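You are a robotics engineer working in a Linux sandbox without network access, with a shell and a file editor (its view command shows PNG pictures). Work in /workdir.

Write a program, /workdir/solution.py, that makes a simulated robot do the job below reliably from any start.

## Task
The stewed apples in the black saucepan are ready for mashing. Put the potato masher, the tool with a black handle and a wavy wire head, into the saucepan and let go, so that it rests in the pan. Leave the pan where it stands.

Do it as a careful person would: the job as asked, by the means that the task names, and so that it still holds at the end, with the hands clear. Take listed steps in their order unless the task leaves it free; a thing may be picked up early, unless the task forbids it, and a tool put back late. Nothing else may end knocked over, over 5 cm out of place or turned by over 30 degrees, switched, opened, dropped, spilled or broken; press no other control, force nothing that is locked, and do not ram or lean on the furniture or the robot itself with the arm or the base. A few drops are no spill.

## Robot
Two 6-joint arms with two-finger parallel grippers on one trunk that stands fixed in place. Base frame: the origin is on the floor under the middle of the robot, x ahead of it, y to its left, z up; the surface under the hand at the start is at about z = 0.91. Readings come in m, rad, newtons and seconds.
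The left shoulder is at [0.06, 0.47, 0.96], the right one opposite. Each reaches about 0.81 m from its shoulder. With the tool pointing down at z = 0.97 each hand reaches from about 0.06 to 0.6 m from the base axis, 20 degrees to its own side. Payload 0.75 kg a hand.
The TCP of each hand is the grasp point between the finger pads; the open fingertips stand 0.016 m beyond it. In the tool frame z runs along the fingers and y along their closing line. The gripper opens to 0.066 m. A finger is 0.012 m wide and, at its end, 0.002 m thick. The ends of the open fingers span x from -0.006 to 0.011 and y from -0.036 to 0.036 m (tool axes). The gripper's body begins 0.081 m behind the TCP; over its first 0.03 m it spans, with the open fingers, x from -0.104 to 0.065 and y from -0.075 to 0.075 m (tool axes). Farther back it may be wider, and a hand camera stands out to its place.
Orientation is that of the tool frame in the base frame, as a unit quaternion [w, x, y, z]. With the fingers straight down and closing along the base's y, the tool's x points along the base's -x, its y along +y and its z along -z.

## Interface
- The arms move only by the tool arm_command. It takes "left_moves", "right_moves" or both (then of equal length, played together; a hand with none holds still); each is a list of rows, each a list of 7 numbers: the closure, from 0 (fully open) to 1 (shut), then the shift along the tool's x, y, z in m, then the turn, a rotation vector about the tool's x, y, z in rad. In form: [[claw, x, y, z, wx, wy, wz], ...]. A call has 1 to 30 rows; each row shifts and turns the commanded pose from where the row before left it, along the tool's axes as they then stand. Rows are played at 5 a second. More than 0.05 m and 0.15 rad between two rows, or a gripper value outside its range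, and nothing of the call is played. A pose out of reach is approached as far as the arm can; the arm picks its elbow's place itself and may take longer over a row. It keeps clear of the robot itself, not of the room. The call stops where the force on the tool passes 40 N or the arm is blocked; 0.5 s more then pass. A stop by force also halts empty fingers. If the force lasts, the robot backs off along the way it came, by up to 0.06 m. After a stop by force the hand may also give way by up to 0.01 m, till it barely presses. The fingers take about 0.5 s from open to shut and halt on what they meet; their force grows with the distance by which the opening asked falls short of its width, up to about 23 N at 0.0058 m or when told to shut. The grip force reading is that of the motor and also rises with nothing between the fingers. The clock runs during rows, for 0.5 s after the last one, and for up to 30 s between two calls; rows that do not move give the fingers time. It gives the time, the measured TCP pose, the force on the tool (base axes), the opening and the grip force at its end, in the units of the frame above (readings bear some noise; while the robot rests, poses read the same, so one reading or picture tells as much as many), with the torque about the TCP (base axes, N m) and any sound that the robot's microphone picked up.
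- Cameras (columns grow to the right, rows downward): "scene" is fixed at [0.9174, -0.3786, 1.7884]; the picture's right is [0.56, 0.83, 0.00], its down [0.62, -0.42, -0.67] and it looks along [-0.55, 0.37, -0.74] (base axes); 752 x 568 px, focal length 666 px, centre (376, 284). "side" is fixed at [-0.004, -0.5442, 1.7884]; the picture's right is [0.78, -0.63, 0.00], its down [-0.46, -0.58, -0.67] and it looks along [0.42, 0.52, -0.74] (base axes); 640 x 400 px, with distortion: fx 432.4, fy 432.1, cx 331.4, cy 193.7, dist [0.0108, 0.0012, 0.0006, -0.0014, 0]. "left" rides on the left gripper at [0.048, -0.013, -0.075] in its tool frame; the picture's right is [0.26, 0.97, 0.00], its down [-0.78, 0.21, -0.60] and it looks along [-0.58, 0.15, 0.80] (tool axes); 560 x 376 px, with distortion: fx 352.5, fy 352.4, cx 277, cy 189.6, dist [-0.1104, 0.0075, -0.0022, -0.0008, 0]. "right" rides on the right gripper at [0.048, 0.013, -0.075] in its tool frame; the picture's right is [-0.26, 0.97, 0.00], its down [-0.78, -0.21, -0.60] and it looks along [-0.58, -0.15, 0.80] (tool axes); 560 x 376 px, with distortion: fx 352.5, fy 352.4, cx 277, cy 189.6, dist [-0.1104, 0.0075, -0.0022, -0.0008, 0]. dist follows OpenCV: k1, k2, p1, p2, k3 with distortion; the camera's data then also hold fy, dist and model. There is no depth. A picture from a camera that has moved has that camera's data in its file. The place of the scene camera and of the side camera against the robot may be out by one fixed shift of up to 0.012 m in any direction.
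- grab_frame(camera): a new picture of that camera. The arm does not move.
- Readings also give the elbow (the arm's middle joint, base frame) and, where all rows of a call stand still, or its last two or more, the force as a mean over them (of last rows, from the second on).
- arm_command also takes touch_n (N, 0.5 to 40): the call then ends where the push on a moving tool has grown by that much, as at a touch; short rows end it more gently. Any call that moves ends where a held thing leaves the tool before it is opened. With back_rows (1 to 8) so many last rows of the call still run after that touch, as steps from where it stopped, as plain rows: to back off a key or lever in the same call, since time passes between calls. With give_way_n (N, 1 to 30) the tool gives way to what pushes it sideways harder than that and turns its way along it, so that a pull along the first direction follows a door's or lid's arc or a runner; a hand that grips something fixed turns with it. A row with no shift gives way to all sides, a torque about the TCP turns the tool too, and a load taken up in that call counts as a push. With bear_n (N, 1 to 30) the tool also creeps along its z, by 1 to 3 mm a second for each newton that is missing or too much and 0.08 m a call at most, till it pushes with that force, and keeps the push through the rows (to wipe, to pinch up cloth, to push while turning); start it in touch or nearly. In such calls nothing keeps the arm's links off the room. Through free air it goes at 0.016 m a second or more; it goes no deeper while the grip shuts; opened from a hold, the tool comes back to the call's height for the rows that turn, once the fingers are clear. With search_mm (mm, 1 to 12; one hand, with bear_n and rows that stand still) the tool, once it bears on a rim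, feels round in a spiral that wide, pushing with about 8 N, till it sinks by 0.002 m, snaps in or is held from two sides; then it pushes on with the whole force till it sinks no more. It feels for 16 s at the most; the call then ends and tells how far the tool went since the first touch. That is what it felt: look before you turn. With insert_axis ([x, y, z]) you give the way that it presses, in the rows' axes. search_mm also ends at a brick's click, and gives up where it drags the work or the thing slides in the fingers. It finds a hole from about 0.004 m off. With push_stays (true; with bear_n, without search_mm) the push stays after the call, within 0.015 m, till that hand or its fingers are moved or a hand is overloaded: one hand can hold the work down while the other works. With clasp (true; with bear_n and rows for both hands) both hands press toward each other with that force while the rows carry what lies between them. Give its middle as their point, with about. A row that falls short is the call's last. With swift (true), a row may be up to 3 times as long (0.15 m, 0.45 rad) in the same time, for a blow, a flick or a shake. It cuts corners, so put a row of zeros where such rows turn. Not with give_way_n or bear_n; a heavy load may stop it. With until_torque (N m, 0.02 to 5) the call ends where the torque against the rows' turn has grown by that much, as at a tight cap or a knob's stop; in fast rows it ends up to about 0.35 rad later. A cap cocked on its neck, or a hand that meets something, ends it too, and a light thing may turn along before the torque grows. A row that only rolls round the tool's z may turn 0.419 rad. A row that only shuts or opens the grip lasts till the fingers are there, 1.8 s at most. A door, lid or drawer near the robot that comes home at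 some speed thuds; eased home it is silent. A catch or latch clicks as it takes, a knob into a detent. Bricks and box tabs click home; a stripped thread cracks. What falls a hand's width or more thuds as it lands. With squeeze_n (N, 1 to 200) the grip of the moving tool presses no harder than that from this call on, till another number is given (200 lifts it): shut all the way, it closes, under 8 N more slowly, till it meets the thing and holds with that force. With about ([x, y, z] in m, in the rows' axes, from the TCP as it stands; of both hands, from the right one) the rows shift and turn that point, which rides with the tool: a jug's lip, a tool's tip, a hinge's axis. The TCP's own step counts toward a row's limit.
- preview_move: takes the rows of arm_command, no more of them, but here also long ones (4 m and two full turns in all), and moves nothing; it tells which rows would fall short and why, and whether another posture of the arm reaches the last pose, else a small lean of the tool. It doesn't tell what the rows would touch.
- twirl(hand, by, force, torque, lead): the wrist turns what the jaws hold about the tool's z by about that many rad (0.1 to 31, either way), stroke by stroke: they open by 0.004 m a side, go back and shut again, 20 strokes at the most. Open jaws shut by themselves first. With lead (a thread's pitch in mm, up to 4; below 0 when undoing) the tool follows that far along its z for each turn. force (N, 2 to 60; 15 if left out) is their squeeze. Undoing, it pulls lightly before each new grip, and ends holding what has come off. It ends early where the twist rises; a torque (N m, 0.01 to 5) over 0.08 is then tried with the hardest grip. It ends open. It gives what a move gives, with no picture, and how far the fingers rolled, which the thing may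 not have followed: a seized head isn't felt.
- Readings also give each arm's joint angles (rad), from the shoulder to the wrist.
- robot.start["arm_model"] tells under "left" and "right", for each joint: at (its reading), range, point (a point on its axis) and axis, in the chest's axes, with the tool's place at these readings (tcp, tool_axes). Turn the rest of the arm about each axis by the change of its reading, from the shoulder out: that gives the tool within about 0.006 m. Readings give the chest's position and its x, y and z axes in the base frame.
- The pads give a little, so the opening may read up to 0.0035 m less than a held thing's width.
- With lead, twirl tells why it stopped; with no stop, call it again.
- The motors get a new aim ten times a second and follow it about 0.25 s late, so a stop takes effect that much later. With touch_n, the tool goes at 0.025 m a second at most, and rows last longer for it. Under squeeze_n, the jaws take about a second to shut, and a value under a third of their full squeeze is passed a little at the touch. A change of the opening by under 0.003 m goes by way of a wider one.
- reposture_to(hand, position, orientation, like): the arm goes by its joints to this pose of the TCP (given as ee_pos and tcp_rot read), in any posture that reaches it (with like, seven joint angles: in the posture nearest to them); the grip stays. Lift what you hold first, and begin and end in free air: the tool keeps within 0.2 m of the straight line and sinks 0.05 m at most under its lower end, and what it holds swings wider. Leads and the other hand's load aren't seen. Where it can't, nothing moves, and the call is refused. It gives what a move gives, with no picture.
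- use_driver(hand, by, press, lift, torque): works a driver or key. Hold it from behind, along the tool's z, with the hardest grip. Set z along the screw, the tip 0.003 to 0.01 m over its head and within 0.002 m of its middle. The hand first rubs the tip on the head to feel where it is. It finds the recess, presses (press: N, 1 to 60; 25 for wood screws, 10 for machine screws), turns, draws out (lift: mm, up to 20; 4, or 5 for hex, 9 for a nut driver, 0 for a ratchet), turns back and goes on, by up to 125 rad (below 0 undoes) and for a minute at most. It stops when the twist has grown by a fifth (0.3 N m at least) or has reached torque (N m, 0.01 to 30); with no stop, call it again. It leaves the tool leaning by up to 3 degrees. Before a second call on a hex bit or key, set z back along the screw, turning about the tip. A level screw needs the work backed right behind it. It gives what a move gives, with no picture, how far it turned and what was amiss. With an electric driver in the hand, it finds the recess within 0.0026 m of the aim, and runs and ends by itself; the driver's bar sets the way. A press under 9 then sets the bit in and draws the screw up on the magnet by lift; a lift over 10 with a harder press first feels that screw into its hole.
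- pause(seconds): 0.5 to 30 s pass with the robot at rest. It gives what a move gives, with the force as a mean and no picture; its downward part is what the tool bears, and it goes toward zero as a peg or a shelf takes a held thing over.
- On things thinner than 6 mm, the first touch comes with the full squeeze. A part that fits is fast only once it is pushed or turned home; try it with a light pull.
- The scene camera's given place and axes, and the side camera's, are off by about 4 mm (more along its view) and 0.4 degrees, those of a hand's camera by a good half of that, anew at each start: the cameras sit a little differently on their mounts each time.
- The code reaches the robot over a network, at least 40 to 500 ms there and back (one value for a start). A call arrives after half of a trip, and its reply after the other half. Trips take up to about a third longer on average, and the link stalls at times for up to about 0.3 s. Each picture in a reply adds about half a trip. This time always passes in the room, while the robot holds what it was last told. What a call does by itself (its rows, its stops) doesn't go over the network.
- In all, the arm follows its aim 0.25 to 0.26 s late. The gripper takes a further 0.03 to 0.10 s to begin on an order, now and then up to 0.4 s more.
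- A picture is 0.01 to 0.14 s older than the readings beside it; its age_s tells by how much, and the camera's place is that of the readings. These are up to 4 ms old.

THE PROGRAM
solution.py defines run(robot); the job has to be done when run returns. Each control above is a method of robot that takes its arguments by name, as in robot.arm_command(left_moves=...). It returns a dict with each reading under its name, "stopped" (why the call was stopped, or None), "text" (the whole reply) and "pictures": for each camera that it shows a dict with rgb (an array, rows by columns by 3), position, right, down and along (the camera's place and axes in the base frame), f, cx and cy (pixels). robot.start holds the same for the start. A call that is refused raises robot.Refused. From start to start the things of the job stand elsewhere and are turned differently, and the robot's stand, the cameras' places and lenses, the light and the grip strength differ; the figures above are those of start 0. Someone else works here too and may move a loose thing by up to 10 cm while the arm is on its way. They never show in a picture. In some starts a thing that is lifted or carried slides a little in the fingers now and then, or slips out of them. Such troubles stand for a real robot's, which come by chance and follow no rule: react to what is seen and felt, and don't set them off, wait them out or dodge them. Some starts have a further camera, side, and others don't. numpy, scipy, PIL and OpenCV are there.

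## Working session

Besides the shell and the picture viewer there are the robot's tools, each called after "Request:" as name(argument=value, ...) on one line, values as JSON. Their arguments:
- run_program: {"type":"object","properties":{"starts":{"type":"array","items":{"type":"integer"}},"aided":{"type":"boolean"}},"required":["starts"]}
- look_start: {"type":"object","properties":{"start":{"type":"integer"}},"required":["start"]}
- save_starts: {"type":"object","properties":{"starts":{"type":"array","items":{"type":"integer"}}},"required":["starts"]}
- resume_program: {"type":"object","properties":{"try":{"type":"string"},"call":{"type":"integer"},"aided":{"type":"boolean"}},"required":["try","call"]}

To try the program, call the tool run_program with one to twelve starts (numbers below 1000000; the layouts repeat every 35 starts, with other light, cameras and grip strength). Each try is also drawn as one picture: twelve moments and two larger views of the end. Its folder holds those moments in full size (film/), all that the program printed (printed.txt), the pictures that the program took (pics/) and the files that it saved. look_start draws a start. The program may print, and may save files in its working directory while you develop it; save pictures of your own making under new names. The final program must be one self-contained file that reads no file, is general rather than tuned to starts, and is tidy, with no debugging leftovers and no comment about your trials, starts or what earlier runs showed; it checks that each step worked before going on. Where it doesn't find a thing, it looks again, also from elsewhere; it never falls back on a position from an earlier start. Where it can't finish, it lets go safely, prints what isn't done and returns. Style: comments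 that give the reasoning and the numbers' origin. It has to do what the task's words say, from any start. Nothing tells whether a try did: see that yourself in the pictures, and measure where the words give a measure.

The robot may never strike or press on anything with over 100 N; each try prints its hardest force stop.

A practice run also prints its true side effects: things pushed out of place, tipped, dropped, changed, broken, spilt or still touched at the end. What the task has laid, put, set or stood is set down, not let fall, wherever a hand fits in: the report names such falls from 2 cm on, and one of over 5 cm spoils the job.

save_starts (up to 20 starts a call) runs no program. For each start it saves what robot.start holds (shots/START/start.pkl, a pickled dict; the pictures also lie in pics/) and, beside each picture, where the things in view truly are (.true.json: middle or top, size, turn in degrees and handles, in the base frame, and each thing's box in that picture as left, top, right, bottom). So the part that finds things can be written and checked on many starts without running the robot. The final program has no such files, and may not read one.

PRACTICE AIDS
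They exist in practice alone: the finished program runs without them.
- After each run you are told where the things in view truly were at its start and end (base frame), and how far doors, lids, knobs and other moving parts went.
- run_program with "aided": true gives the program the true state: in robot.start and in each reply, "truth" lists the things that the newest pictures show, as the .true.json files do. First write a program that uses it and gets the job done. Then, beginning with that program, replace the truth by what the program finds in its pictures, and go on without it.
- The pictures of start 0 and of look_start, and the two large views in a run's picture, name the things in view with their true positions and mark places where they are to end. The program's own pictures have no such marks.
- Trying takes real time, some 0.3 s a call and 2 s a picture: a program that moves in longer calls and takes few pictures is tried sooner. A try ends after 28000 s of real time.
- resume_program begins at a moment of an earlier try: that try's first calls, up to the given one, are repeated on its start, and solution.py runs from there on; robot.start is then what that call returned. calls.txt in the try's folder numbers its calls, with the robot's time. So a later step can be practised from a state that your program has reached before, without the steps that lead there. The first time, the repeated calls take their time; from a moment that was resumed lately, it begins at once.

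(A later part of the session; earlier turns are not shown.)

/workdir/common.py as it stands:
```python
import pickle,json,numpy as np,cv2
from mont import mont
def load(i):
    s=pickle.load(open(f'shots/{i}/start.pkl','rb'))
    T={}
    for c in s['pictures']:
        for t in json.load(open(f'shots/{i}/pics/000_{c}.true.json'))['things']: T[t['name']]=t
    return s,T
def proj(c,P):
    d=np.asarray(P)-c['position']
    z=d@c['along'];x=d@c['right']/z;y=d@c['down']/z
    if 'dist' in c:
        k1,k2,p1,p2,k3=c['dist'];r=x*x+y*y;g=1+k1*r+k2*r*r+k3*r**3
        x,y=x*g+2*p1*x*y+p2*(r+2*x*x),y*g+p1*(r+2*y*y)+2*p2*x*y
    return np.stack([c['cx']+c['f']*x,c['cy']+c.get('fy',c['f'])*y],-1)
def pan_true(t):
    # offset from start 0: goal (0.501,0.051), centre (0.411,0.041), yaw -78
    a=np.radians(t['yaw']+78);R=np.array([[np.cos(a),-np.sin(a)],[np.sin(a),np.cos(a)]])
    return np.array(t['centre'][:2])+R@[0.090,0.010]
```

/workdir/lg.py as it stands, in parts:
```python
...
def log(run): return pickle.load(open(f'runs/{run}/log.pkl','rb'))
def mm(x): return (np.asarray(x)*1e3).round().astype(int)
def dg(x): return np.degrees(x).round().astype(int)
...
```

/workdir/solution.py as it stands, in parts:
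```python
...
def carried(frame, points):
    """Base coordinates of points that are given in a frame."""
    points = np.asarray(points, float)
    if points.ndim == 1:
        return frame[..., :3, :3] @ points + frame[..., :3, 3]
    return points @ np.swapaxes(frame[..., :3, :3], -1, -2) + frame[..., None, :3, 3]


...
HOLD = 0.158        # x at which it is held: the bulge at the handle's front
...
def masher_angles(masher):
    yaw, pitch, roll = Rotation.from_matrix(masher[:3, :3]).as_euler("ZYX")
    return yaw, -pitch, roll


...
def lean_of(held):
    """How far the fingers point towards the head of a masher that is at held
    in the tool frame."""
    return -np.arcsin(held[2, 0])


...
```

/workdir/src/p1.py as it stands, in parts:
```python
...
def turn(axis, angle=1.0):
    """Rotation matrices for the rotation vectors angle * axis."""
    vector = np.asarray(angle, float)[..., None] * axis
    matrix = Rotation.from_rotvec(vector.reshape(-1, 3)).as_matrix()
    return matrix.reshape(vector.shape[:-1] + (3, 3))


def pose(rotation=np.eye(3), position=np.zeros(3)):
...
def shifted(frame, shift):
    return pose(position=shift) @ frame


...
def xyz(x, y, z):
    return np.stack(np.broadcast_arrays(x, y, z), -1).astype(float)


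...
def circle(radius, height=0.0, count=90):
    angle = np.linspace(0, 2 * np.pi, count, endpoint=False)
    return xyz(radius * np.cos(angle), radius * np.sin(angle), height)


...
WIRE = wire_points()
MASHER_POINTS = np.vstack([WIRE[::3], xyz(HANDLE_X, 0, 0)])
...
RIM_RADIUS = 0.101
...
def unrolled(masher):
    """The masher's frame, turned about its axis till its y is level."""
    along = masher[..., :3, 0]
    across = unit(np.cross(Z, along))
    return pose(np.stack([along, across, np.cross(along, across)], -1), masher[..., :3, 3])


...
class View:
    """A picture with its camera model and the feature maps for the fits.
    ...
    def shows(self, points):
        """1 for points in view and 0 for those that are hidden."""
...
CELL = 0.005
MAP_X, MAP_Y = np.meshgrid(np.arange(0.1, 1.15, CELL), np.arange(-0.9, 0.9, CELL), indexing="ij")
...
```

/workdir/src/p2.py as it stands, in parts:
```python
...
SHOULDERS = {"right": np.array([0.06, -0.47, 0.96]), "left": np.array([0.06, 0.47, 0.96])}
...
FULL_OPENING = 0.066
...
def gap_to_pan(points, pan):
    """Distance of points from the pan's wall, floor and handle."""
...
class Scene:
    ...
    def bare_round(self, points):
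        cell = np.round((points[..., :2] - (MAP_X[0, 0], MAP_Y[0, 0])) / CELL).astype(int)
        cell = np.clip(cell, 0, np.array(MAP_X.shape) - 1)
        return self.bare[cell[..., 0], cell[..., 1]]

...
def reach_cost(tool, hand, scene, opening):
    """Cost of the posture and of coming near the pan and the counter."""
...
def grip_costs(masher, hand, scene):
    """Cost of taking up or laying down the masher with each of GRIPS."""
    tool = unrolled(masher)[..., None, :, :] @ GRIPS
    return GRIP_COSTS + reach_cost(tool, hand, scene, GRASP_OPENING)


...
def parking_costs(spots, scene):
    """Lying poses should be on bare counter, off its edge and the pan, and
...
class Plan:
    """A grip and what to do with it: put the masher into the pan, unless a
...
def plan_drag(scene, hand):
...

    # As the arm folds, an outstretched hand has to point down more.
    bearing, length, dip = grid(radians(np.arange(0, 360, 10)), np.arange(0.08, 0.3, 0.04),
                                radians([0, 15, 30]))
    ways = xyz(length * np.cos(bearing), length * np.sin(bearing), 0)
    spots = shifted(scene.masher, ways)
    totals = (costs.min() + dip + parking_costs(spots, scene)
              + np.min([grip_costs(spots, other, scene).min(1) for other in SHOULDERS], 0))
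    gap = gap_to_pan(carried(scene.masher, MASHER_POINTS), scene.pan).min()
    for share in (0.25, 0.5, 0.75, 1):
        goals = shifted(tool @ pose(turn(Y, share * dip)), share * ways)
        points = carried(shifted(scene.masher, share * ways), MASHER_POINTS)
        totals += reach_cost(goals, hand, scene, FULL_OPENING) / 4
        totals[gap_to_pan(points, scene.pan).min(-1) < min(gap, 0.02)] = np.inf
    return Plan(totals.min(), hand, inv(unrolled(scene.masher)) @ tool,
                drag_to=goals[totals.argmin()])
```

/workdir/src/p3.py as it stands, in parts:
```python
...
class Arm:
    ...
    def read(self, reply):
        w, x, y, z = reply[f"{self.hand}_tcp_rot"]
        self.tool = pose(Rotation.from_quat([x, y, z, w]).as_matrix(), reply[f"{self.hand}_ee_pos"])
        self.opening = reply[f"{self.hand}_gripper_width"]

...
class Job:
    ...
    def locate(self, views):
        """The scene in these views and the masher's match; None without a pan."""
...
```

View /workdir/v/z.png

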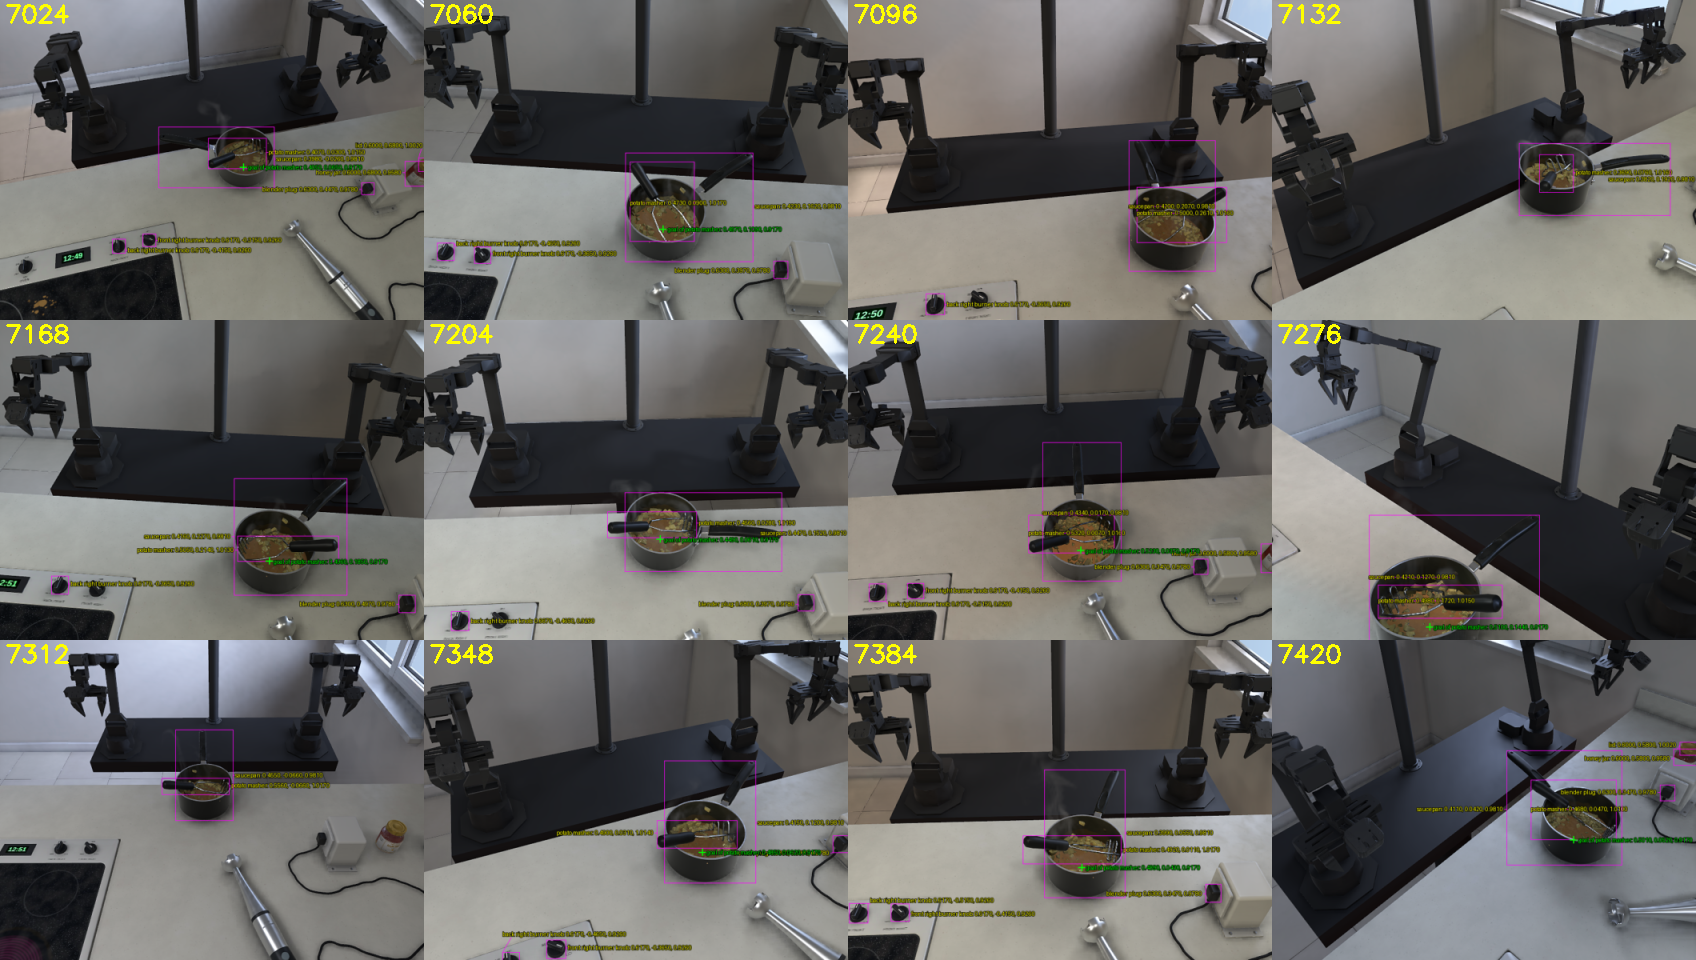

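```bash
cd /workdir && cat build.sh src/dbg.py lg.py; cat mont.py | head -30; python - <<'E'
from PIL import Image
d='runs/028_start7420/pics/'
ims=[Image.open(d+n) for n in ['026_scene.png','067_scene.png','083_scene.png','071_right.png','073_right.png','068_side.png']]
W,H=560,376
o=Image.new('RGB',(W*3,H*2))
for i,im in enumerate(ims):
    if i<3: im=im.crop((380,280,752,568)).resize((int(372*376/288),376))
    else: im=im.resize((W,H))
    o.paste(im,((i%3)*W,(i//3)*H))
o.save('v/a.png')
E
```

```text
#!/bin/bash
cd /workdir; cat src/p1.py src/p2.py src/p3.py > solution.py
[ "$1" = -d ] && cat src/dbg.py >> solution.py
[ -n "$2" ] && cat "$2" >> solution.py
python -c "import solution"


# ======================= DEBUG (not in the final file)
import pickle as _pk, traceback as _tb, sys as _sys
_LOG = []
def _where():
    f = _sys._getframe(2); names = []
    while f and f.f_code.co_name != "run":
        if not f.f_code.co_name.startswith("_") and not f.f_code.co_name.startswith("<"): names.append(f.f_code.co_name)
        f = f.f_back
    return "/".join(names[::-1])
class _Spy:
    def __init__(s, r):
        s._r = r; s.start = r.start; s.Refused = r.Refused; s.n = 0
        _LOG.append(dict(kind="start", n=0, where="", reply=r.start))
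    def __getattr__(s, name):
        def _call(**kw):
            rep = getattr(s._r, name)(**kw); s.n += 1
            _LOG.append(dict(kind=name, n=s.n, where=_where(), args=kw, reply=rep))
            return rep
        return _call
def _plain(x):
    if isinstance(x, (View, _Spy)) or callable(x): return None
    if isinstance(x, Arm): return dict(hand=x.hand, tool=x.tool, aim=x.aim, held=x.held, lags=x.lags.copy(), way=x.way, opening=x.opening)
    if isinstance(x, (list, tuple)): return [_plain(y) for y in x]
    if hasattr(x, "__dataclass_fields__"): return {k: (None if k == "bare" else _plain(v)) for k, v in vars(x).items()}
    if isinstance(x, (np.ndarray, np.generic, float, int, str, type(None))): return x
    return None
def _wrap(f, name):
    def _g(*a, **k):
        before = _plain(a); out = f(*a, **k)
        _LOG.append(dict(kind=name, where=_where(), args=before, after=_plain(a[0]) if a else None, out=_plain(out)))
        return out
    return _g
for _n in ("fit", "held_masher", "fit_rim", "make_plan", "survey", "plan_drag", "find_masher_at_rim", "find_lying_masher", "rests_in"):
    if _n in globals(): globals()[_n] = _wrap(globals()[_n], _n)
Arm.follow = _wrap(Arm.follow, "follow")
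for _n in ("locate", "make_plan", "choose_release", "pan_has_moved"): setattr(Job, _n, _wrap(getattr(Job, _n), _n))
_run = run
def run(robot):
    try:
        _run(_Spy(robot))
    except Exception:
        print(_tb.format_exc()[-600:])
    _pk.dump(_LOG, open("log.pkl", "wb"))
# usage: lg.py run[:filter] ... ; -p prints motions ; -i draws hand-camera fits
import sys
from common import *
exec(open('src/p1.py').read()+open('src/p2.py').read()+open('src/p3.py').read())
np.set_printoptions(precision=3,suppress=True,linewidth=200)
def draw(c,M=None,P=None,col=(0,0,255),im=None):
    v=View(c)
    if im is None: im=(255*(c['rgb'][...,::-1]/255.)**.7).astype(np.uint8).copy()
    pts=[np.zeros((0,3))]
    if M is not None:
        ce=carried(M,xyz(HANDLE_X,0,0));a=unit(np.cross(M[:3,0],ce-v.origin))*HANDLE_R[:,None]
        en=np.cross(unit(ce-v.origin),a)
        pts+=[carried(M,WIRE),ce+a,ce-a,ce[:1]-.8*en[:1],ce[-1:]+en[-1:]]
    if P is not None: pts+=[carried(P,circle(RIM_RADIUS))]
    for q in v.project(np.vstack(pts)): cv2.circle(im,tuple(q.round().astype(int)),2 if c['f']<400 else 1,col,-1)
    return im
def log(run): return pickle.load(open(f'runs/{run}/log.pkl','rb'))
def mm(x): return (np.asarray(x)*1e3).round().astype(int)
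def dg(x): return np.degrees(x).round().astype(int)
if __name__=='__main__':
  ims=[];labs=[]
  for a in sys.argv[1:]:
    if a[0]=='-':continue
    run,_,flt=a.partition(':');L=log(run);print('==',run)
    for e in L:
        k=e['kind'];show=any(f in e['where'] for f in flt.split(','))
        if k=='grab_frame': cam=e['args']['camera'];c=e['reply']['pictures'][cam];n=e['n']
        if k=='arm_command': rep=e['reply'];n=e['n']
        if not show: continue
        if k=='follow' and '-p' in sys.argv:
            A=e['after'];g=e['args'][1][-1];h=A['hand']
            print(n,e['where'],h[0],mm(g[:3,3]),'err',mm(A['tool'][:3,3]-g[:3,3]),dg(Rotation.from_matrix(A['tool'][:3,:3]@g[:3,:3].T).as_rotvec()),'lag',mm(A['lags'][A['way'],range(6)]),'F',np.round(rep[h+'_ft_force']),'w',mm(A['opening']),(e['out'] or '')[:70])
        if k in('fit','fit_rim') and cam in('left','right'):
            T,m=e['out'];pan='pan' in e['where'] or k=='fit_rim';g=e['args'][1];p=np.zeros(3) if pan else HOLD*X
            if '-f' in sys.argv: print('   ',n,e['where'],'match %.2f'%m,mm(carried(T,p)),'d',mm(carried(T,p)-carried(g,p)),dg(masher_angles(T)))
            if '-i' in sys.argv:
                if labs and labs[-1].startswith(f'{run[9:]}:{n} '): draw(c,None if pan else T,T if pan else None,(0,255,0) if pan else (0,0,255),ims[-1]);labs[-1]+=' %.2f'%m
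                else: ims.append(draw(c,None if pan else T,T if pan else None,(0,255,0) if pan else (0,0,255)));labs.append(f'{run[9:]}:{n} %.2f'%m)
  if ims: mont(ims,5,392,263,'v/z.png',labs)
import sys,cv2,numpy as np
def mont(ims,cols,w,h,out,labels=None):
    rows=(len(ims)+cols-1)//cols
    M=np.zeros((rows*h,cols*w,3),np.uint8)
    for i,im in enumerate(ims):
        if im is None: continue
        s=min(w/im.shape[1],h/im.shape[0])
        r=cv2.resize(im,(int(im.shape[1]*s),int(im.shape[0]*s)),interpolation=cv2.INTER_AREA if s<1 else cv2.INTER_CUBIC)
        if r.ndim==2: r=cv2.cvtColor(r,cv2.COLOR_GRAY2BGR)
        if labels: cv2.putText(r,str(labels[i]),(4,18),0,0.6,(0,255,255),2)
        y,x=divmod(i,cols); M[y*h:y*h+r.shape[0],x*w:x*w+r.shape[1]]=r
    cv2.imwrite(out,M)
```

View /workdir/v/a.png

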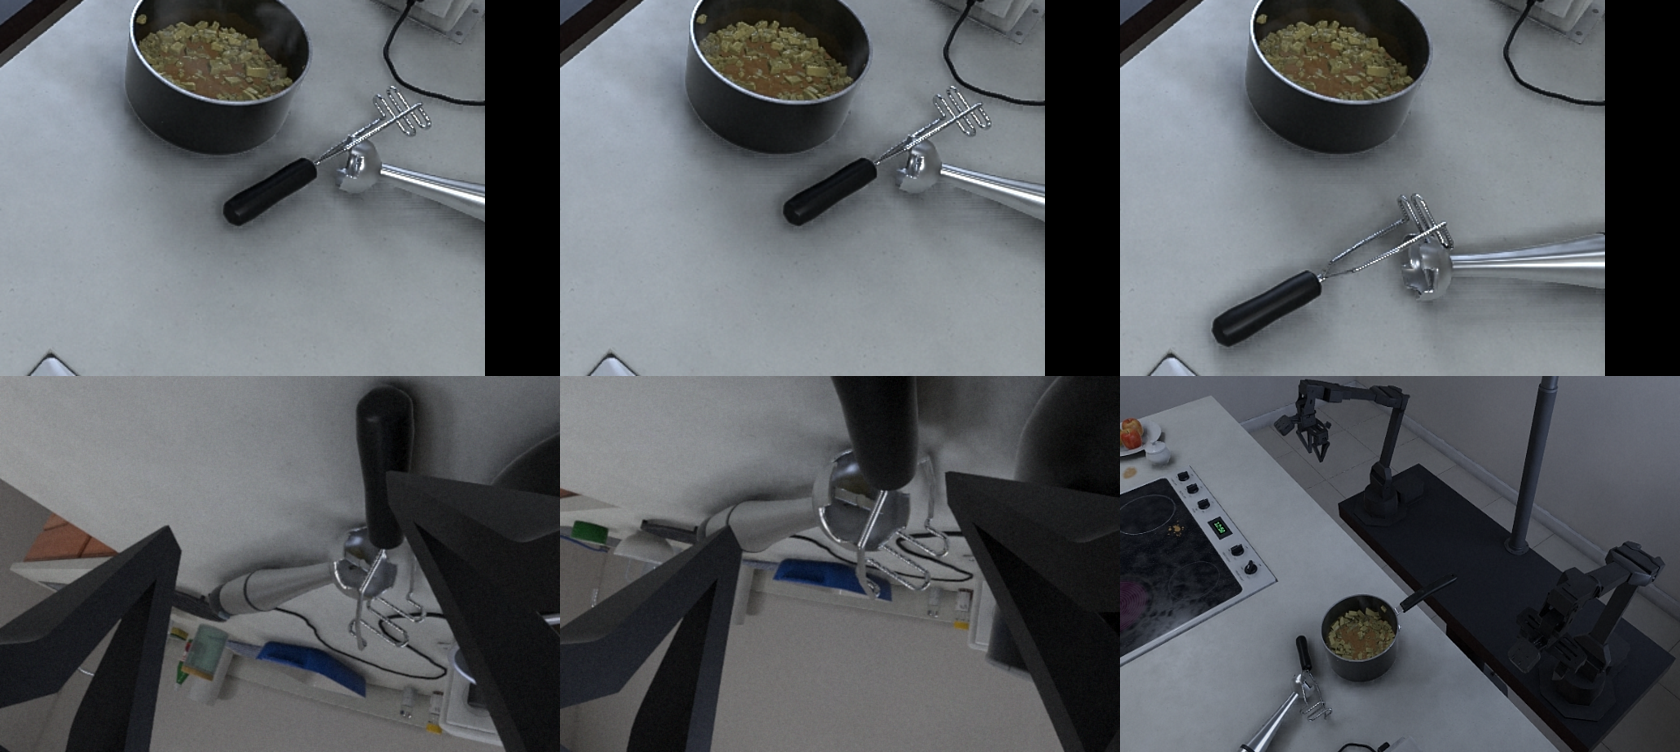

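```bash
cd /workdir && cp -r src src_bak4 && grep -n "def bare_counter" -A45 src/p1.py && cat > exp4.py <<'E'

# harness: lets a resumed run see the cameras of the real start
_init = Job.__init__
def _init2(self, robot):
    _init(self, robot)
    self.cameras = ["scene", "side"]
Job.__init__ = _init2
E
./build.sh -d exp4.py
```

```text
577:def bare_counter(view, masher, pan):
578-    """The map cells in which this view shows bare counter.
579-
580-    Bare is what can be reached from the masher's place without crossing an
581-    edge in the picture; the hob, the floor and all things have such edges.
582-    """
583-    light = blurred(view.light, 1.0)
584-    slope = np.hypot(cv2.Sobel(light, -1, 1, 0), cv2.Sobel(light, -1, 0, 1)) / 8
585-    plain = cv2.erode(((slope < 0.022) & (view.greys[1] > 0.4)).astype(np.float32), np.ones((3, 3)))
586-    cells = xyz(MAP_X, MAP_Y, COUNTER)
587-    plain = view.sample(plain, cells, cv2.BORDER_CONSTANT) > 0.9
588-    # The masher's place takes in its shadow.
589-    footprint = carried(masher, MASHER_POINTS)[:, :2]
590-    own = norm(cells[:, :, None, :2] - footprint, axis=-1).min(-1) < 0.04
591-    room = extent(plain & ~own)
592-    _, parts = cv2.connectedComponents((room > 0.008).astype(np.uint8), connectivity=4)
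593-    # Strips under 0.11 wide, like the hob's panel, are not counter. Nor is what
594-    # ends short of the pan: that is the floor.
595-    room *= MAP_X > pan[0, 3] - RIM_RADIUS / 2
596-    wide = np.intersect1d(parts[extent(~own) < 0.03], parts[room > 0.055])
597-    counter = np.isin(parts, [*wide, parts.flat[room.argmax()]]) & plain
598-    # The masher's place counts too, as far as counter encloses it.
599-    enclosed = extent(extent(~counter) < 0.15) > 0.145
600-    bare = (extent(~counter) < 0.008) | (enclosed & (extent(~own) < 0.008))
601-    # Specks of grain are not things.
602-    _, parts, sizes, _ = cv2.connectedComponentsWithStats((~bare).astype(np.uint8))
603-    return bare | (sizes[parts, cv2.CC_STAT_AREA] < 16)
```

Request:
resume_program(try="028_start7420", call=19)

```text
start 7420: the program ran to its end; ended at 302 s after 61 calls; force stops 0; side effects: none; picture: runs/029_start7420/film.png
truly, at the start (base frame, m): potato masher middle [0.414, -0.253, 0.939], turned 98.0 degrees; saucepan middle [0.411, 0.041, 0.981], turned -78.0 degrees; lid middle [0.6, 0.58, 1.002], turned 90.0 degrees; honey jar middle [0.6, 0.58, 0.958], turned 90.0 degrees; back right burner knob middle [0.617, -0.515, 0.926], turned to 0.0 degrees (shut 0.0, open 245.0); blender plug middle [0.63, 0.347, 0.978], turned 0.0 degrees; front right burner knob middle [0.617, -0.415, 0.926], turned to 230.0 degrees (shut 0.0, open 245.0)
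truly, at the end (base frame, m): potato masher middle [0.466, 0.045, 1.003], turned -63.0 degrees; saucepan middle [0.411, 0.041, 0.981], turned -78.0 degrees; lid middle [0.6, 0.58, 1.002], turned 90.0 degrees; honey jar middle [0.6, 0.58, 0.958], turned 90.0 degrees; blender plug middle [0.63, 0.347, 0.978], turned 0.0 degrees; back right burner knob middle [0.617, -0.515, 0.926], turned to 0.0 degrees (shut 0.0, open 245.0); front right burner knob middle [0.617, -0.415, 0.926], turned to 230.0 degrees (shut 0.0, open 245.0)
truly, parts that move: back right burner knob turns from 0 (shut) to 245 (open) degrees: 0 at the start, 0 to 0 on the way, 0 at the end; front right burner knob turns from 0 (shut) to 245 (open) degrees: 230 at the start, 230 to 230 on the way, 230 at the end; blender rotor turns from 0 (shut) to 360 (open) degrees: 0 at the start, 0 to 0 on the way, 0 at the end; blender button slides from 0 (shut) to 3 (open) mm: -0 at the start, -0 to -0 on the way, -0 at the end
Trying again: the masher is not where it was seen
Trying again: the masher is not where it was seen
Done: the masher rests in the saucepan.
```

```bash
cd /workdir && cp sol_027.py solution.py && python lg.py 029_start7420 -p -f -i | cut -c1-200 | head -60; cat > pl.py <<'E'
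import sys
from lg import *
for run in sys.argv[1:]:
  for e in log(run):
    if e['kind']=='make_plan':
        o=e['out'];print('plan',round(float(o['cost']),2),o['hand'],'grip s',mm(o['grip'][:3,3]),'lean',dg(lean_of(inv(o['grip']))),'park',None if o['parking'] is None else mm(carried(o['parking'],HOLD*X)),'drag',None if o['drag_to'] is None else mm(o['drag_to'][:3,3]))
    if e['kind']=='locate' and e['out'][0]:
        s,m=e['out'];print('locate %.2f'%m,mm(carried(s['masher'],HOLD*X)),dg(masher_angles(s['masher'])),'pan',mm(s['pan'][:3,3]))
E
python pl.py 029_start7420
```

```text
== 029_start7420
3 step/drag/hover/travel r [ 609 -131 1029] err [-4 -5  3] [-1  0 -1] lag [ -1  15 -28  14  -5 -15] F [-21. -15.  -7.] w 66 
    4 step/drag/hover/sight_masher/fit_masher match 0.45 [653  -2 932] d [  4 -10  -7] [-113   -6   62]
5 step/drag/close_on r [627 -64 973] err [ 5 -1  5] [ 0 -1  0] lag [ 2  7 -1 25 -7 -7] F [-27. -17.  -5.] w 66 
    6 step/drag/close_on/sight_masher/fit_masher match 0.28 [651   2 928] d [-2  4 -4] [-110   -8   63]
8 recover/travel r [ 296 -473 1161] err [-6  3  7] [ 2 -2  1] lag [18  0  0 -9  2 16] F [12.  1.  7.] w 66 
11 step/drag/hover/travel r [ 611 -126 1027] err [ 1 -4 -1] [-1  0  0] lag [  2  15 -18  12  -2  -9] F [-22. -16.  -8.] w 66 
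    12 step/drag/hover/sight_masher/fit_masher match 0.44 [652  -4 932] d [  3 -17  -4] [-112   -7   61]
13 step/drag/close_on r [627 -65 973] err [-7  9  1] [ 0 -1  1] lag [  1  15 -28  16   5  -1] F [-25. -18.  -4.] w 66 
    14 step/drag/close_on/sight_masher/fit_masher match 0.30 [650  -2 928] d [-3  2 -4] [-110   -8   61]
16 recover/travel r [ 296 -473 1161] err [2 1 0] [1 0 0] lag [15 -6  4 -7  0 14] F [11.  1.  8.] w 66 
19 step/drag/hover/travel r [ 611 -126 1027] err [ 2 -3  5] [ 0 -1 -1] lag [  1  15 -32  14  10 -11] F [3. 2. 6.] w 66 
    20 step/drag/hover/sight_masher/fit_masher match 0.47 [653  -1 932] d [  3 -14  -4] [-112   -7   63]
21 step/drag/close_on r [628 -62 973] err [-4  6  4] [ 0 -1  1] lag [  3  13 -18  23   3  -5] F [-25. -18.  -5.] w 66 
    22 step/drag/close_on/sight_masher/fit_masher match 0.30 [652   6 928] d [-1  7 -4] [-110   -7   61]
23 step/drag/close_on/settle r [629 -57 939] err [0 1 1] [ 0 -1  0] lag [ -1  14 -20  10   9  -2] F [-27. -17.  -4.] w 66 
25 step/drag r [ 600 -220  943] err [-3  4 -3] [0 1 0] lag [-7 12 -1  1  3 -4] F [7. 5. 6.] w 30 
27 step/drag/let_go r [ 579 -235  971] err [  1  -2 -11] [ 0  1 -1] lag [  0 -25  -3   6  10  -4] F [18.  8. -3.] w 42 
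28 recover/travel r [ 296 -473 1161] err [-7  0  4] [ 1 -1 -1] lag [ 12   7 -17  -7  14  10] F [12.  0.  7.] w 66 
31 step/measure_pan/travel r [ 479  -19 1127] err [ 0 -1  1] [-1 -1 -1] lag [ -5  11 -17  21  -5 -19] F [-13. -18.  -8.] w 66 
    34 step/measure_pan/sight_pan match 0.85 [ 503   52 1017] d [ 2 -8 -7] [171   1   0]
35 step/take/hover/travel r [ 593 -250 1033] err [-3  5  7] [ 0 -1  0] lag [ -1  15 -17  10  13  -1] F [-1.  1.  5.] w 66 
    36 step/take/hover/sight_masher/fit_masher match 0.54 [ 639 -166  921] d [  7  -5 -11] [-118   -5   29]
37 step/take/close_on r [ 640 -166  957] err [ 2 -1  3] [ 1 -1  0] lag [  2  15 -28   8  14  10] F [-9. -4.  2.] w 66 
    38 step/take/close_on/sight_masher/fit_masher match 0.46 [ 634 -159  926] d [-4  7  5] [-117   -4   26]
39 step/take/close_on/settle r [ 634 -159  931] err [ 4 -6  5] [ 1  0 -1] lag [  6  15 -29   4  17   1] F [-20.  -9.  -2.] w 48 
40 step/take/close_on/settle r [ 634 -159  931] err [0 0 4] [0 0 1] lag [  7  14 -15   4   1  -3] F [-17.  -9.  -2.] w 48 
41 step/take/close_on/settle r [ 634 -159  931] err [-1  1  1] [0 0 0] lag [  6  13 -10   4   4   3] F [-8. -4.  1.] w 48 
43 step/take/lift r [ 634 -159  970] err [ -2   1 -29] [-1  2  0] lag [  5 -36 -17   7   2   3] F [15.  6. -5.] w 26 
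    44 step/take/sight_held/held_masher/fit_near/fit_masher match 0.40 [ 632 -162  939] d [-1 -4  2] [-115   -4   29]
45 step/put_in/travel r [ 401   -3 1159] err [-2  1  0] [ 0 -1  0] lag [ -6  15 -16  26  13  -4] F [ 1. -1.  2.] w 24 
    46 step/put_in/sight_held/held_masher/fit_near/fit_masher match 0.45 [ 392   -4 1161] d [-2 -2  2] [-164   13  -33]
49 step/put_in r [ 419   21 1063] err [ 2 -4 -2] [0 0 0] lag [  3  15 -25  16   6   6] F [-14. -13.  -4.] w 24 
    50 step/put_in/sight_held/held_masher/fit_near/fit_masher match 0.50 [ 414   14 1064] d [0 0 0] [-159   26  -43]
51 step/put_in/settle r [ 439   29 1045] err [ 1  1 -1] [0 0 0] lag [  3  15 -32  13  13   6] F [-20. -17.  -8.] w 24 
    52 step/put_in/sight_held/held_masher/fit_near/fit_masher match 0.45 [ 433   27 1047] d [0 1 0] [-160   25  -40]
    52 step/put_in/sight_pan match 0.57 [ 502   50 1009] d [-2 -2 -8] [171   2   1]
53 step/put_in/settle r [ 450   30 1023] err [-1  0  1] [ 0 -1  0] lag [ -1  15 -27  19   9   5] F [-23. -17.  -6.] w 24 
    54 step/put_in/sight_held/held_masher/fit_near/fit_masher match 0.41 [ 443   28 1025] d [ 1  1 -1] [-159   26  -38]
    54 step/put_in/sight_pan match 0.61 [ 504   47 1010] d [ 3 -2  1] [171   4   2]
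56 step/put_in/let_go r [ 457    1 1051] err [-1  1  5] [1 0 0] lag [ -2 -26 -21  13  15   5] F [24. 20.  4.] w 40 
57 step/put_in r [ 446  -10 1126] err [ 0  0 -2] [0 0 0] lag [ -3 -23 -34  17  17  12] F [ 2.  3. -6.] w 66 
    58 step/put_in/sight_resting/sight_pan match 0.77 [ 498   47 1009] d [-6  0 -1] [171   3   2]
    58 step/put_in/sight_resting/resting_masher/best_mashers/fit_masher match 0.39 [ 433   40 1009] d [-1  2 -1] [-166   25   27]
    58 step/put_in/sight_resting/resting_masher/best_mashers/fit_masher match 0.29 [ 436   40 1009] d [ 3  2 -2] [-168   23   79]
    58 step/put_in/sight_resting/resting_masher/best_mashers/fit_masher match 0.18 [ 436   33 1010] d [ 1  0 -1] [-177   23   59]
    58 step/put_in/sight_resting/resting_masher/best_mashers/fit_masher match 0.42 [ 437   42 1006] d [ 5  1 -5] [-164   26   24]
    58 step/put_in/sight_resting/resting_masher/best_mashers/fit_masher match 0.21 [ 436   39 1010] d [ 1  4 -1] [-174   25   -5]
59 recover/travel r [ 296 -473 1161] err [-5  1 10] [ 1 -2 -1] lag [ 13  -1  -6 -12   9   1] F [12.  1.  8.] w 66 
locate 0.53 [649   8 939] [-109   -9   65] pan [ 501   60 1023]
plan 3.48 right grip s [225   0   0] lean 30 park None drag [ 592 -252  929]
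locate 0.51 [650  14 936] [-109   -8   65] pan [ 501   60 1023]
plan 6.47 right grip s [225   0   0] lean 30 park None drag [ 594 -246  927]
locate 0.51 [650  13 936] [-109   -8   65] pan [ 501   60 1023]
plan 6.49 right grip s [225   0   0] lean 30 park None drag [ 594 -246  927]
locate 0.59 [ 631 -161  932] [-115   -7   28] pan [ 501   60 1023]
plan 2.16 right grip s [158   0   0] lean 30 park None drag None
locate 0.70 [ 439   50 1027] [-164   24   23] pan [ 502   60 1023]
```

View /workdir/v/z.png

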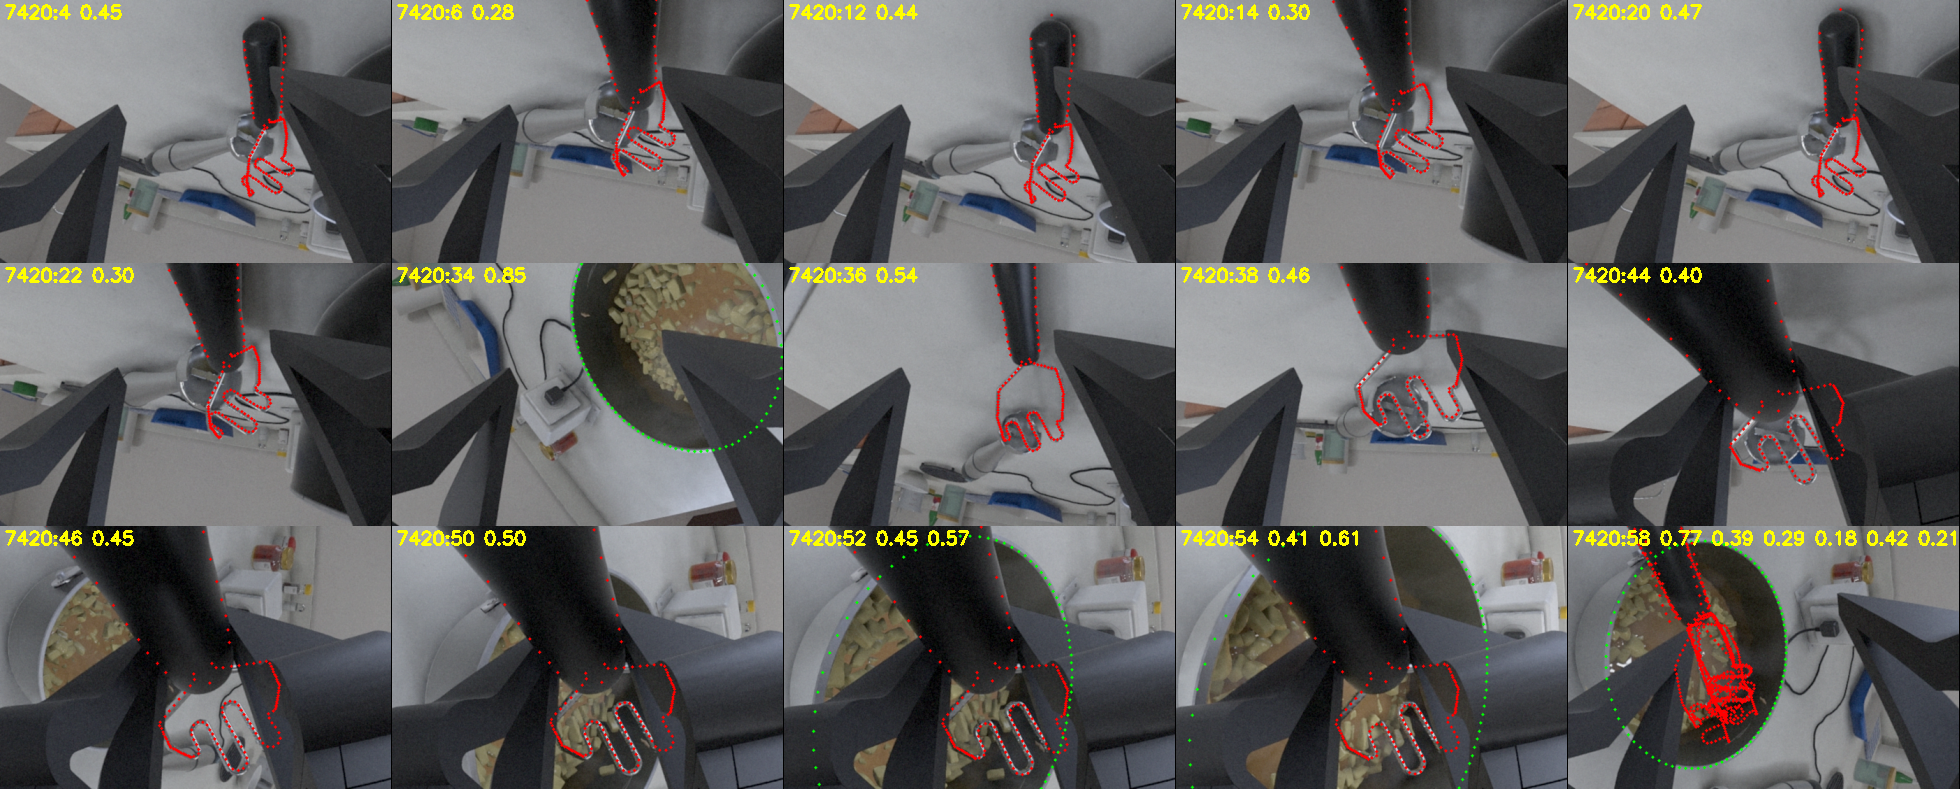

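```bash
cd /workdir && cat common.py | head -40; cat > t25.py <<'E'
from lg import *
import time
L=log('029_start7420')
pics={}
for e in L:
    if e['kind']=='grab_frame' and e['args']['camera'] in('scene','side') and len(pics)<2: pics[e['args']['camera']]=e['reply']['pictures'][e['args']['camera']]
class R: start=L[0]['reply']
j=Job(R);j.cameras=['scene','side']
sc,m=j.locate({k:View(v) for k,v in pics.items()})
pickle.dump((sc.masher,sc.pan,sc.bare),open('sc7420.pkl','wb'))
im=cv2.applyColorMap((np.clip(sc.bare/0.1,0,1)*255).astype(np.uint8),cv2.COLORMAP_VIRIDIS);im[sc.bare==0]=0
k=3;im=cv2.resize(im,None,fx=k,fy=k,interpolation=cv2.INTER_NEAREST)
for p in np.vstack([carried(sc.masher,MASHER_POINTS),carried(sc.pan,circle(RIM_RADIUS))]):
    cv2.circle(im,(int((p[1]-MAP_Y[0,0])/CELL*k),int((p[0]-MAP_X[0,0])/CELL*k)),2,(0,0,255),-1)
cv2.imwrite('v/a.png',im);print(im.shape,CELL)
for l in (0,.02,.04,.06,.08):
  for b in (-170,-150,-130,-110):
    s=shifted(sc.masher,xyz(l*np.cos(radians(b)),l*np.sin(radians(b)),0))
    print(l,b,[round(float(grip_costs(s,h,sc).min()),2) for h in SHOULDERS],parking_costs(s[None],sc),mm(sc.bare_round(carried(s,WIRE[WIRE[:,0]==0])).min()),mm(gap_to_pan(carried(s,MASHER_POINTS),sc.pan).min()))
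E
python t25.py
```

```text
import pickle,json,numpy as np,cv2
from mont import mont
def load(i):
    s=pickle.load(open(f'shots/{i}/start.pkl','rb'))
    T={}
    for c in s['pictures']:
        for t in json.load(open(f'shots/{i}/pics/000_{c}.true.json'))['things']: T[t['name']]=t
    return s,T
def proj(c,P):
    d=np.asarray(P)-c['position']
    z=d@c['along'];x=d@c['right']/z;y=d@c['down']/z
    if 'dist' in c:
        k1,k2,p1,p2,k3=c['dist'];r=x*x+y*y;g=1+k1*r+k2*r*r+k3*r**3
        x,y=x*g+2*p1*x*y+p2*(r+2*x*x),y*g+p1*(r+2*y*y)+2*p2*x*y
    return np.stack([c['cx']+c['f']*x,c['cy']+c.get('fy',c['f'])*y],-1)
def pan_true(t):
    # offset from start 0: goal (0.501,0.051), centre (0.411,0.041), yaw -78
    a=np.radians(t['yaw']+78);R=np.array([[np.cos(a),-np.sin(a)],[np.sin(a),np.cos(a)]])
    return np.array(t['centre'][:2])+R@[0.090,0.010]
(630, 1080, 3) 0.005
0 -170 [inf, inf] [0.562] 33 50
0 -150 [inf, inf] [0.562] 33 50
0 -130 [inf, inf] [0.562] 33 50
0 -110 [inf, inf] [0.562] 33 50
0.02 -170 [inf, inf] [inf] 49 31
0.02 -150 [inf, inf] [2.887] 49 33
0.02 -130 [inf, inf] [1.071] 42 38
0.02 -110 [inf, inf] [0.596] 35 45
0.04 -170 [inf, inf] [inf] 39 11
0.04 -150 [inf, inf] [inf] 35 17
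0.04 -130 [inf, inf] [3.577] 32 27
0.04 -110 [inf, inf] [0.694] 32 40
0.06 -170 [inf, inf] [inf] 25 -16
0.06 -150 [inf, inf] [inf] 18 1
0.06 -130 [inf, inf] [inf] 16 17
0.06 -110 [5.71, inf] [0.855] 30 38
0.08 -170 [inf, inf] [inf] 5 -16
0.08 -150 [inf, inf] [inf] 0 -16
0.08 -130 [1.73, inf] [inf] 0 9
0.08 -110 [1.7, inf] [1.119] 26 35
```

View /workdir/v/a.png

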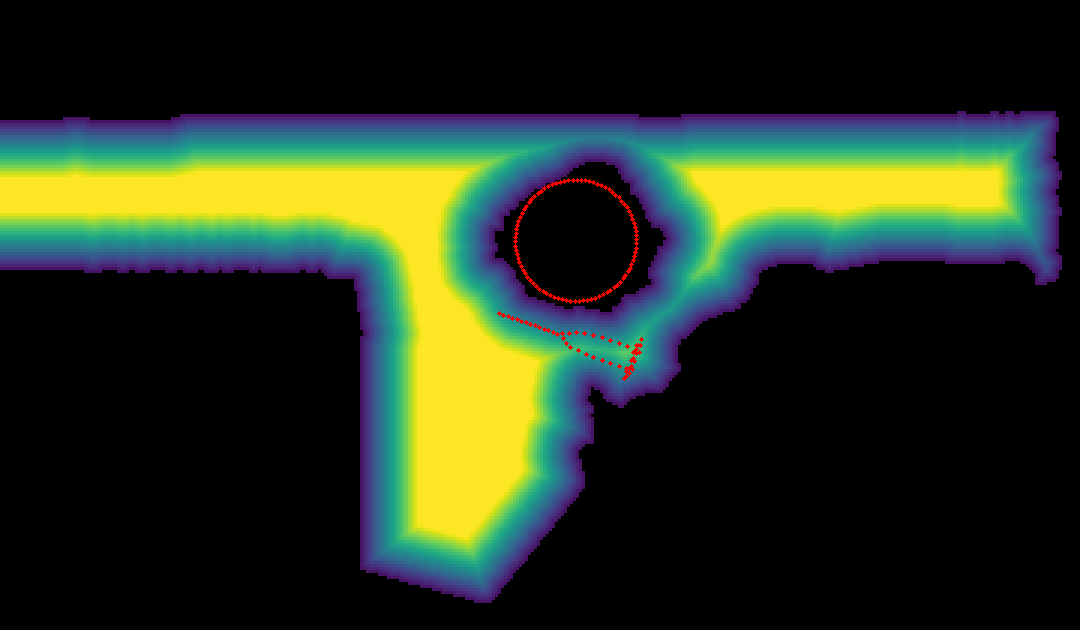

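```bash
cd /workdir && python - <<'E'
s=open('src/p2.py').read()
old=s[s.index("    gap = gap_to_pan(carried(scene.masher, MASHER_POINTS), scene.pan).min()\n    for share"):]
new='''    gap = gap_to_pan(carried(scene.masher, MASHER_POINTS), scene.pan).min()
    hooked, towed = False, 0
    for share in (0.25, 0.5, 0.75, 1):
        goals = shifted(tool @ pose(turn(Y, share * dip)), share * ways)
        points = carried(shifted(scene.masher, share * ways), MASHER_POINTS)
        totals += reach_cost(goals, hand, scene, FULL_OPENING) / 4
        totals[gap_to_pan(points, scene.pan).min(-1) < min(gap, 0.02)] = np.inf
        # The head tows what it hooks for the rest of the way. Next to the
        # masher, a thing may reach 0.04 farther than the map shows.
        hooked |= scene.bare_round(head + share * ways[:, None]).min(-1) < 0.04
        towed += hooked * length / 4
    totals += (towed / 0.05) ** 2       # nothing may end over 0.05 out of place
    return Plan(totals.min(), hand, inv(unrolled(scene.masher)) @ tool,
                drag_to=goals[totals.argmin()])
'''
open('src/p2.py','w').write(s.replace(old,new))
E
cat > t26.py <<'E'
import pickle,sys,numpy as np,importlib.util,glob,json
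from multiprocessing import Pool
from PIL import Image
def mod(src):
    d={'__name__':'__main__'};exec(''.join(open(f'{src}/p{i}.py').read() for i in(1,2,3)),d);return d
O,N=mod('src_bak4'),mod('src')
np.set_printoptions(precision=3,suppress=True)
def show(tag,sc):
    out=[]
    for m in (O,N):
        s=m['Scene'](*sc)
        c=m['plan_carry'](s,1).cost
        if c<4: return None
        p=min((m['plan_drag'](s,h) for h in('right','left')),key=lambda p:p.cost)
        way=p.drag_to[:3,3]-(m['unrolled'](s.masher)@p.grip)[:3,3]
        g=min(m['grip_costs'](m['shifted'](s.masher,way),h,s).min() for h in('right','left'))
        out.append(f'{tag} carry {c:.1f} drag {p.cost:.2f} {p.hand} s={p.grip[0,3]:.3f} way {way} then grip {g:.2f}')
    return '\n'.join(out)
def one(i):
    s=pickle.load(open(f'shots/{i}/start.pkl','rb'))
    class R: start=s
    j=N['Job'](R);sc,m=j.locate({k:N['View'](s['pictures'][k]) for k in j.cameras})
    return show(i,(sc.masher,sc.pan,sc.bare))
print(show('7420',pickle.load(open('sc7420.pkl','rb'))))
ids=sorted(int(p.split('/')[1]) for p in glob.glob('shots/*/start.pkl'))
def far(i):
    for c in('scene','side'):
        for t in json.load(open(f'shots/{i}/pics/000_{c}.true.json'))['things']:
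            if 'masher' in t['name']: return t['centre'][0]>0.6
ids=[i for i in ids if far(i)];print(ids)
with Pool(4) as P:
    for r in P.imap(one,ids):
        if r: print(r,flush=True)
E
OMP_NUM_THREADS=1 timeout 560 python t26.py
```

```text
7420 carry inf drag 3.48 right s=0.225 way [-0.035 -0.197  0.   ] then grip 0.01
7420 carry inf drag 8.18 right s=0.225 way [-0.014 -0.079  0.   ] then grip 2.05
[5, 16, 18, 20, 24, 32]
5 carry inf drag 0.79 right s=-0.000 way [-0.276 -0.049 -0.   ] then grip 0.00
5 carry inf drag 0.79 right s=-0.000 way [-0.276 -0.049 -0.   ] then grip 0.00
32 carry inf drag 12.50 right s=-0.006 way [-0.276 -0.049  0.   ] then grip 0.03
32 carry inf drag 36.40 right s=-0.006 way [-0.236 -0.042  0.   ] then grip 1.08
```

```bash
cd /workdir && ./build.sh -d exp4.py
```

```text
(no output)
```

Request:
resume_program(try="028_start7420", call=19)

```text
start 7420: the program ran to its end; ended at 1189 s after 258 calls; force stops 0; side effects: masher was dropped, not set down; potato masher was let fall 23 cm into its place; picture: runs/030_start7420/film.png
truly, at the start (base frame, m): potato masher middle [0.414, -0.253, 0.939], turned 98.0 degrees; saucepan middle [0.411, 0.041, 0.981], turned -78.0 degrees; lid middle [0.6, 0.58, 1.002], turned 90.0 degrees; honey jar middle [0.6, 0.58, 0.958], turned 90.0 degrees; back right burner knob middle [0.617, -0.515, 0.926], turned to 0.0 degrees (shut 0.0, open 245.0); blender plug middle [0.63, 0.347, 0.978], turned 0.0 degrees; front right burner knob middle [0.617, -0.415, 0.926], turned to 230.0 degrees (shut 0.0, open 245.0)
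truly, at the end (base frame, m): potato masher middle [0.669, 0.029, 0.939], turned -33.0 degrees; saucepan middle [0.411, 0.044, 0.981], turned -81.0 degrees; lid middle [0.6, 0.58, 1.002], turned 90.0 degrees; honey jar middle [0.6, 0.58, 0.958], turned 90.0 degrees; back right burner knob middle [0.617, -0.515, 0.926], turned to 0.0 degrees (shut 0.0, open 245.0); front right burner knob middle [0.617, -0.415, 0.926], turned to 230.0 degrees (shut 0.0, open 245.0); blender plug middle [0.63, 0.347, 0.978], turned 0.0 degrees
truly, parts that move: back right burner knob turns from 0 (shut) to 245 (open) degrees: 0 at the start, 0 to 0 on the way, 0 at the end; front right burner knob turns from 0 (shut) to 245 (open) degrees: 230 at the start, 230 to 230 on the way, 230 at the end; blender rotor turns from 0 (shut) to 360 (open) degrees: 0 at the start, 0 to 0 on the way, 0 at the end; blender button slides from 0 (shut) to 3 (open) mm: -0 at the start, -0 to -0 on the way, -0 at the end; dial turns from 0 (shut) to 355 (open) degrees: 0 at the start, 0 to 0 on the way, 0 at the end
Trying again: the masher is not where it was seen
Trying again: the masher is not where it was seen
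Trying again: the masher is not where it was seen
Trying again: the masher is not where it was seen
Trying again: stopped in row 5 (right hand): the held thing left the tool; the commanded pose is now the measured one
Trying again: no hand can move the masher from where it lies
Trying again: no hand can move the masher from where it lies
Trying again: the masher is out of reach
Trying again: the masher is out of reach
Trying again: the masher is not where it was seen
Trying again: the masher is out of reach
Trying again: the masher is not where it was seen
Trying again: the masher is out of reach
Trying again: no hand can move the masher from where it lies
Trying again: no hand can move the masher from where it lies
Trying again: the masher is not where it was seen
Not done: the masher was not seen resting in the saucepan. The hands are empty.
```

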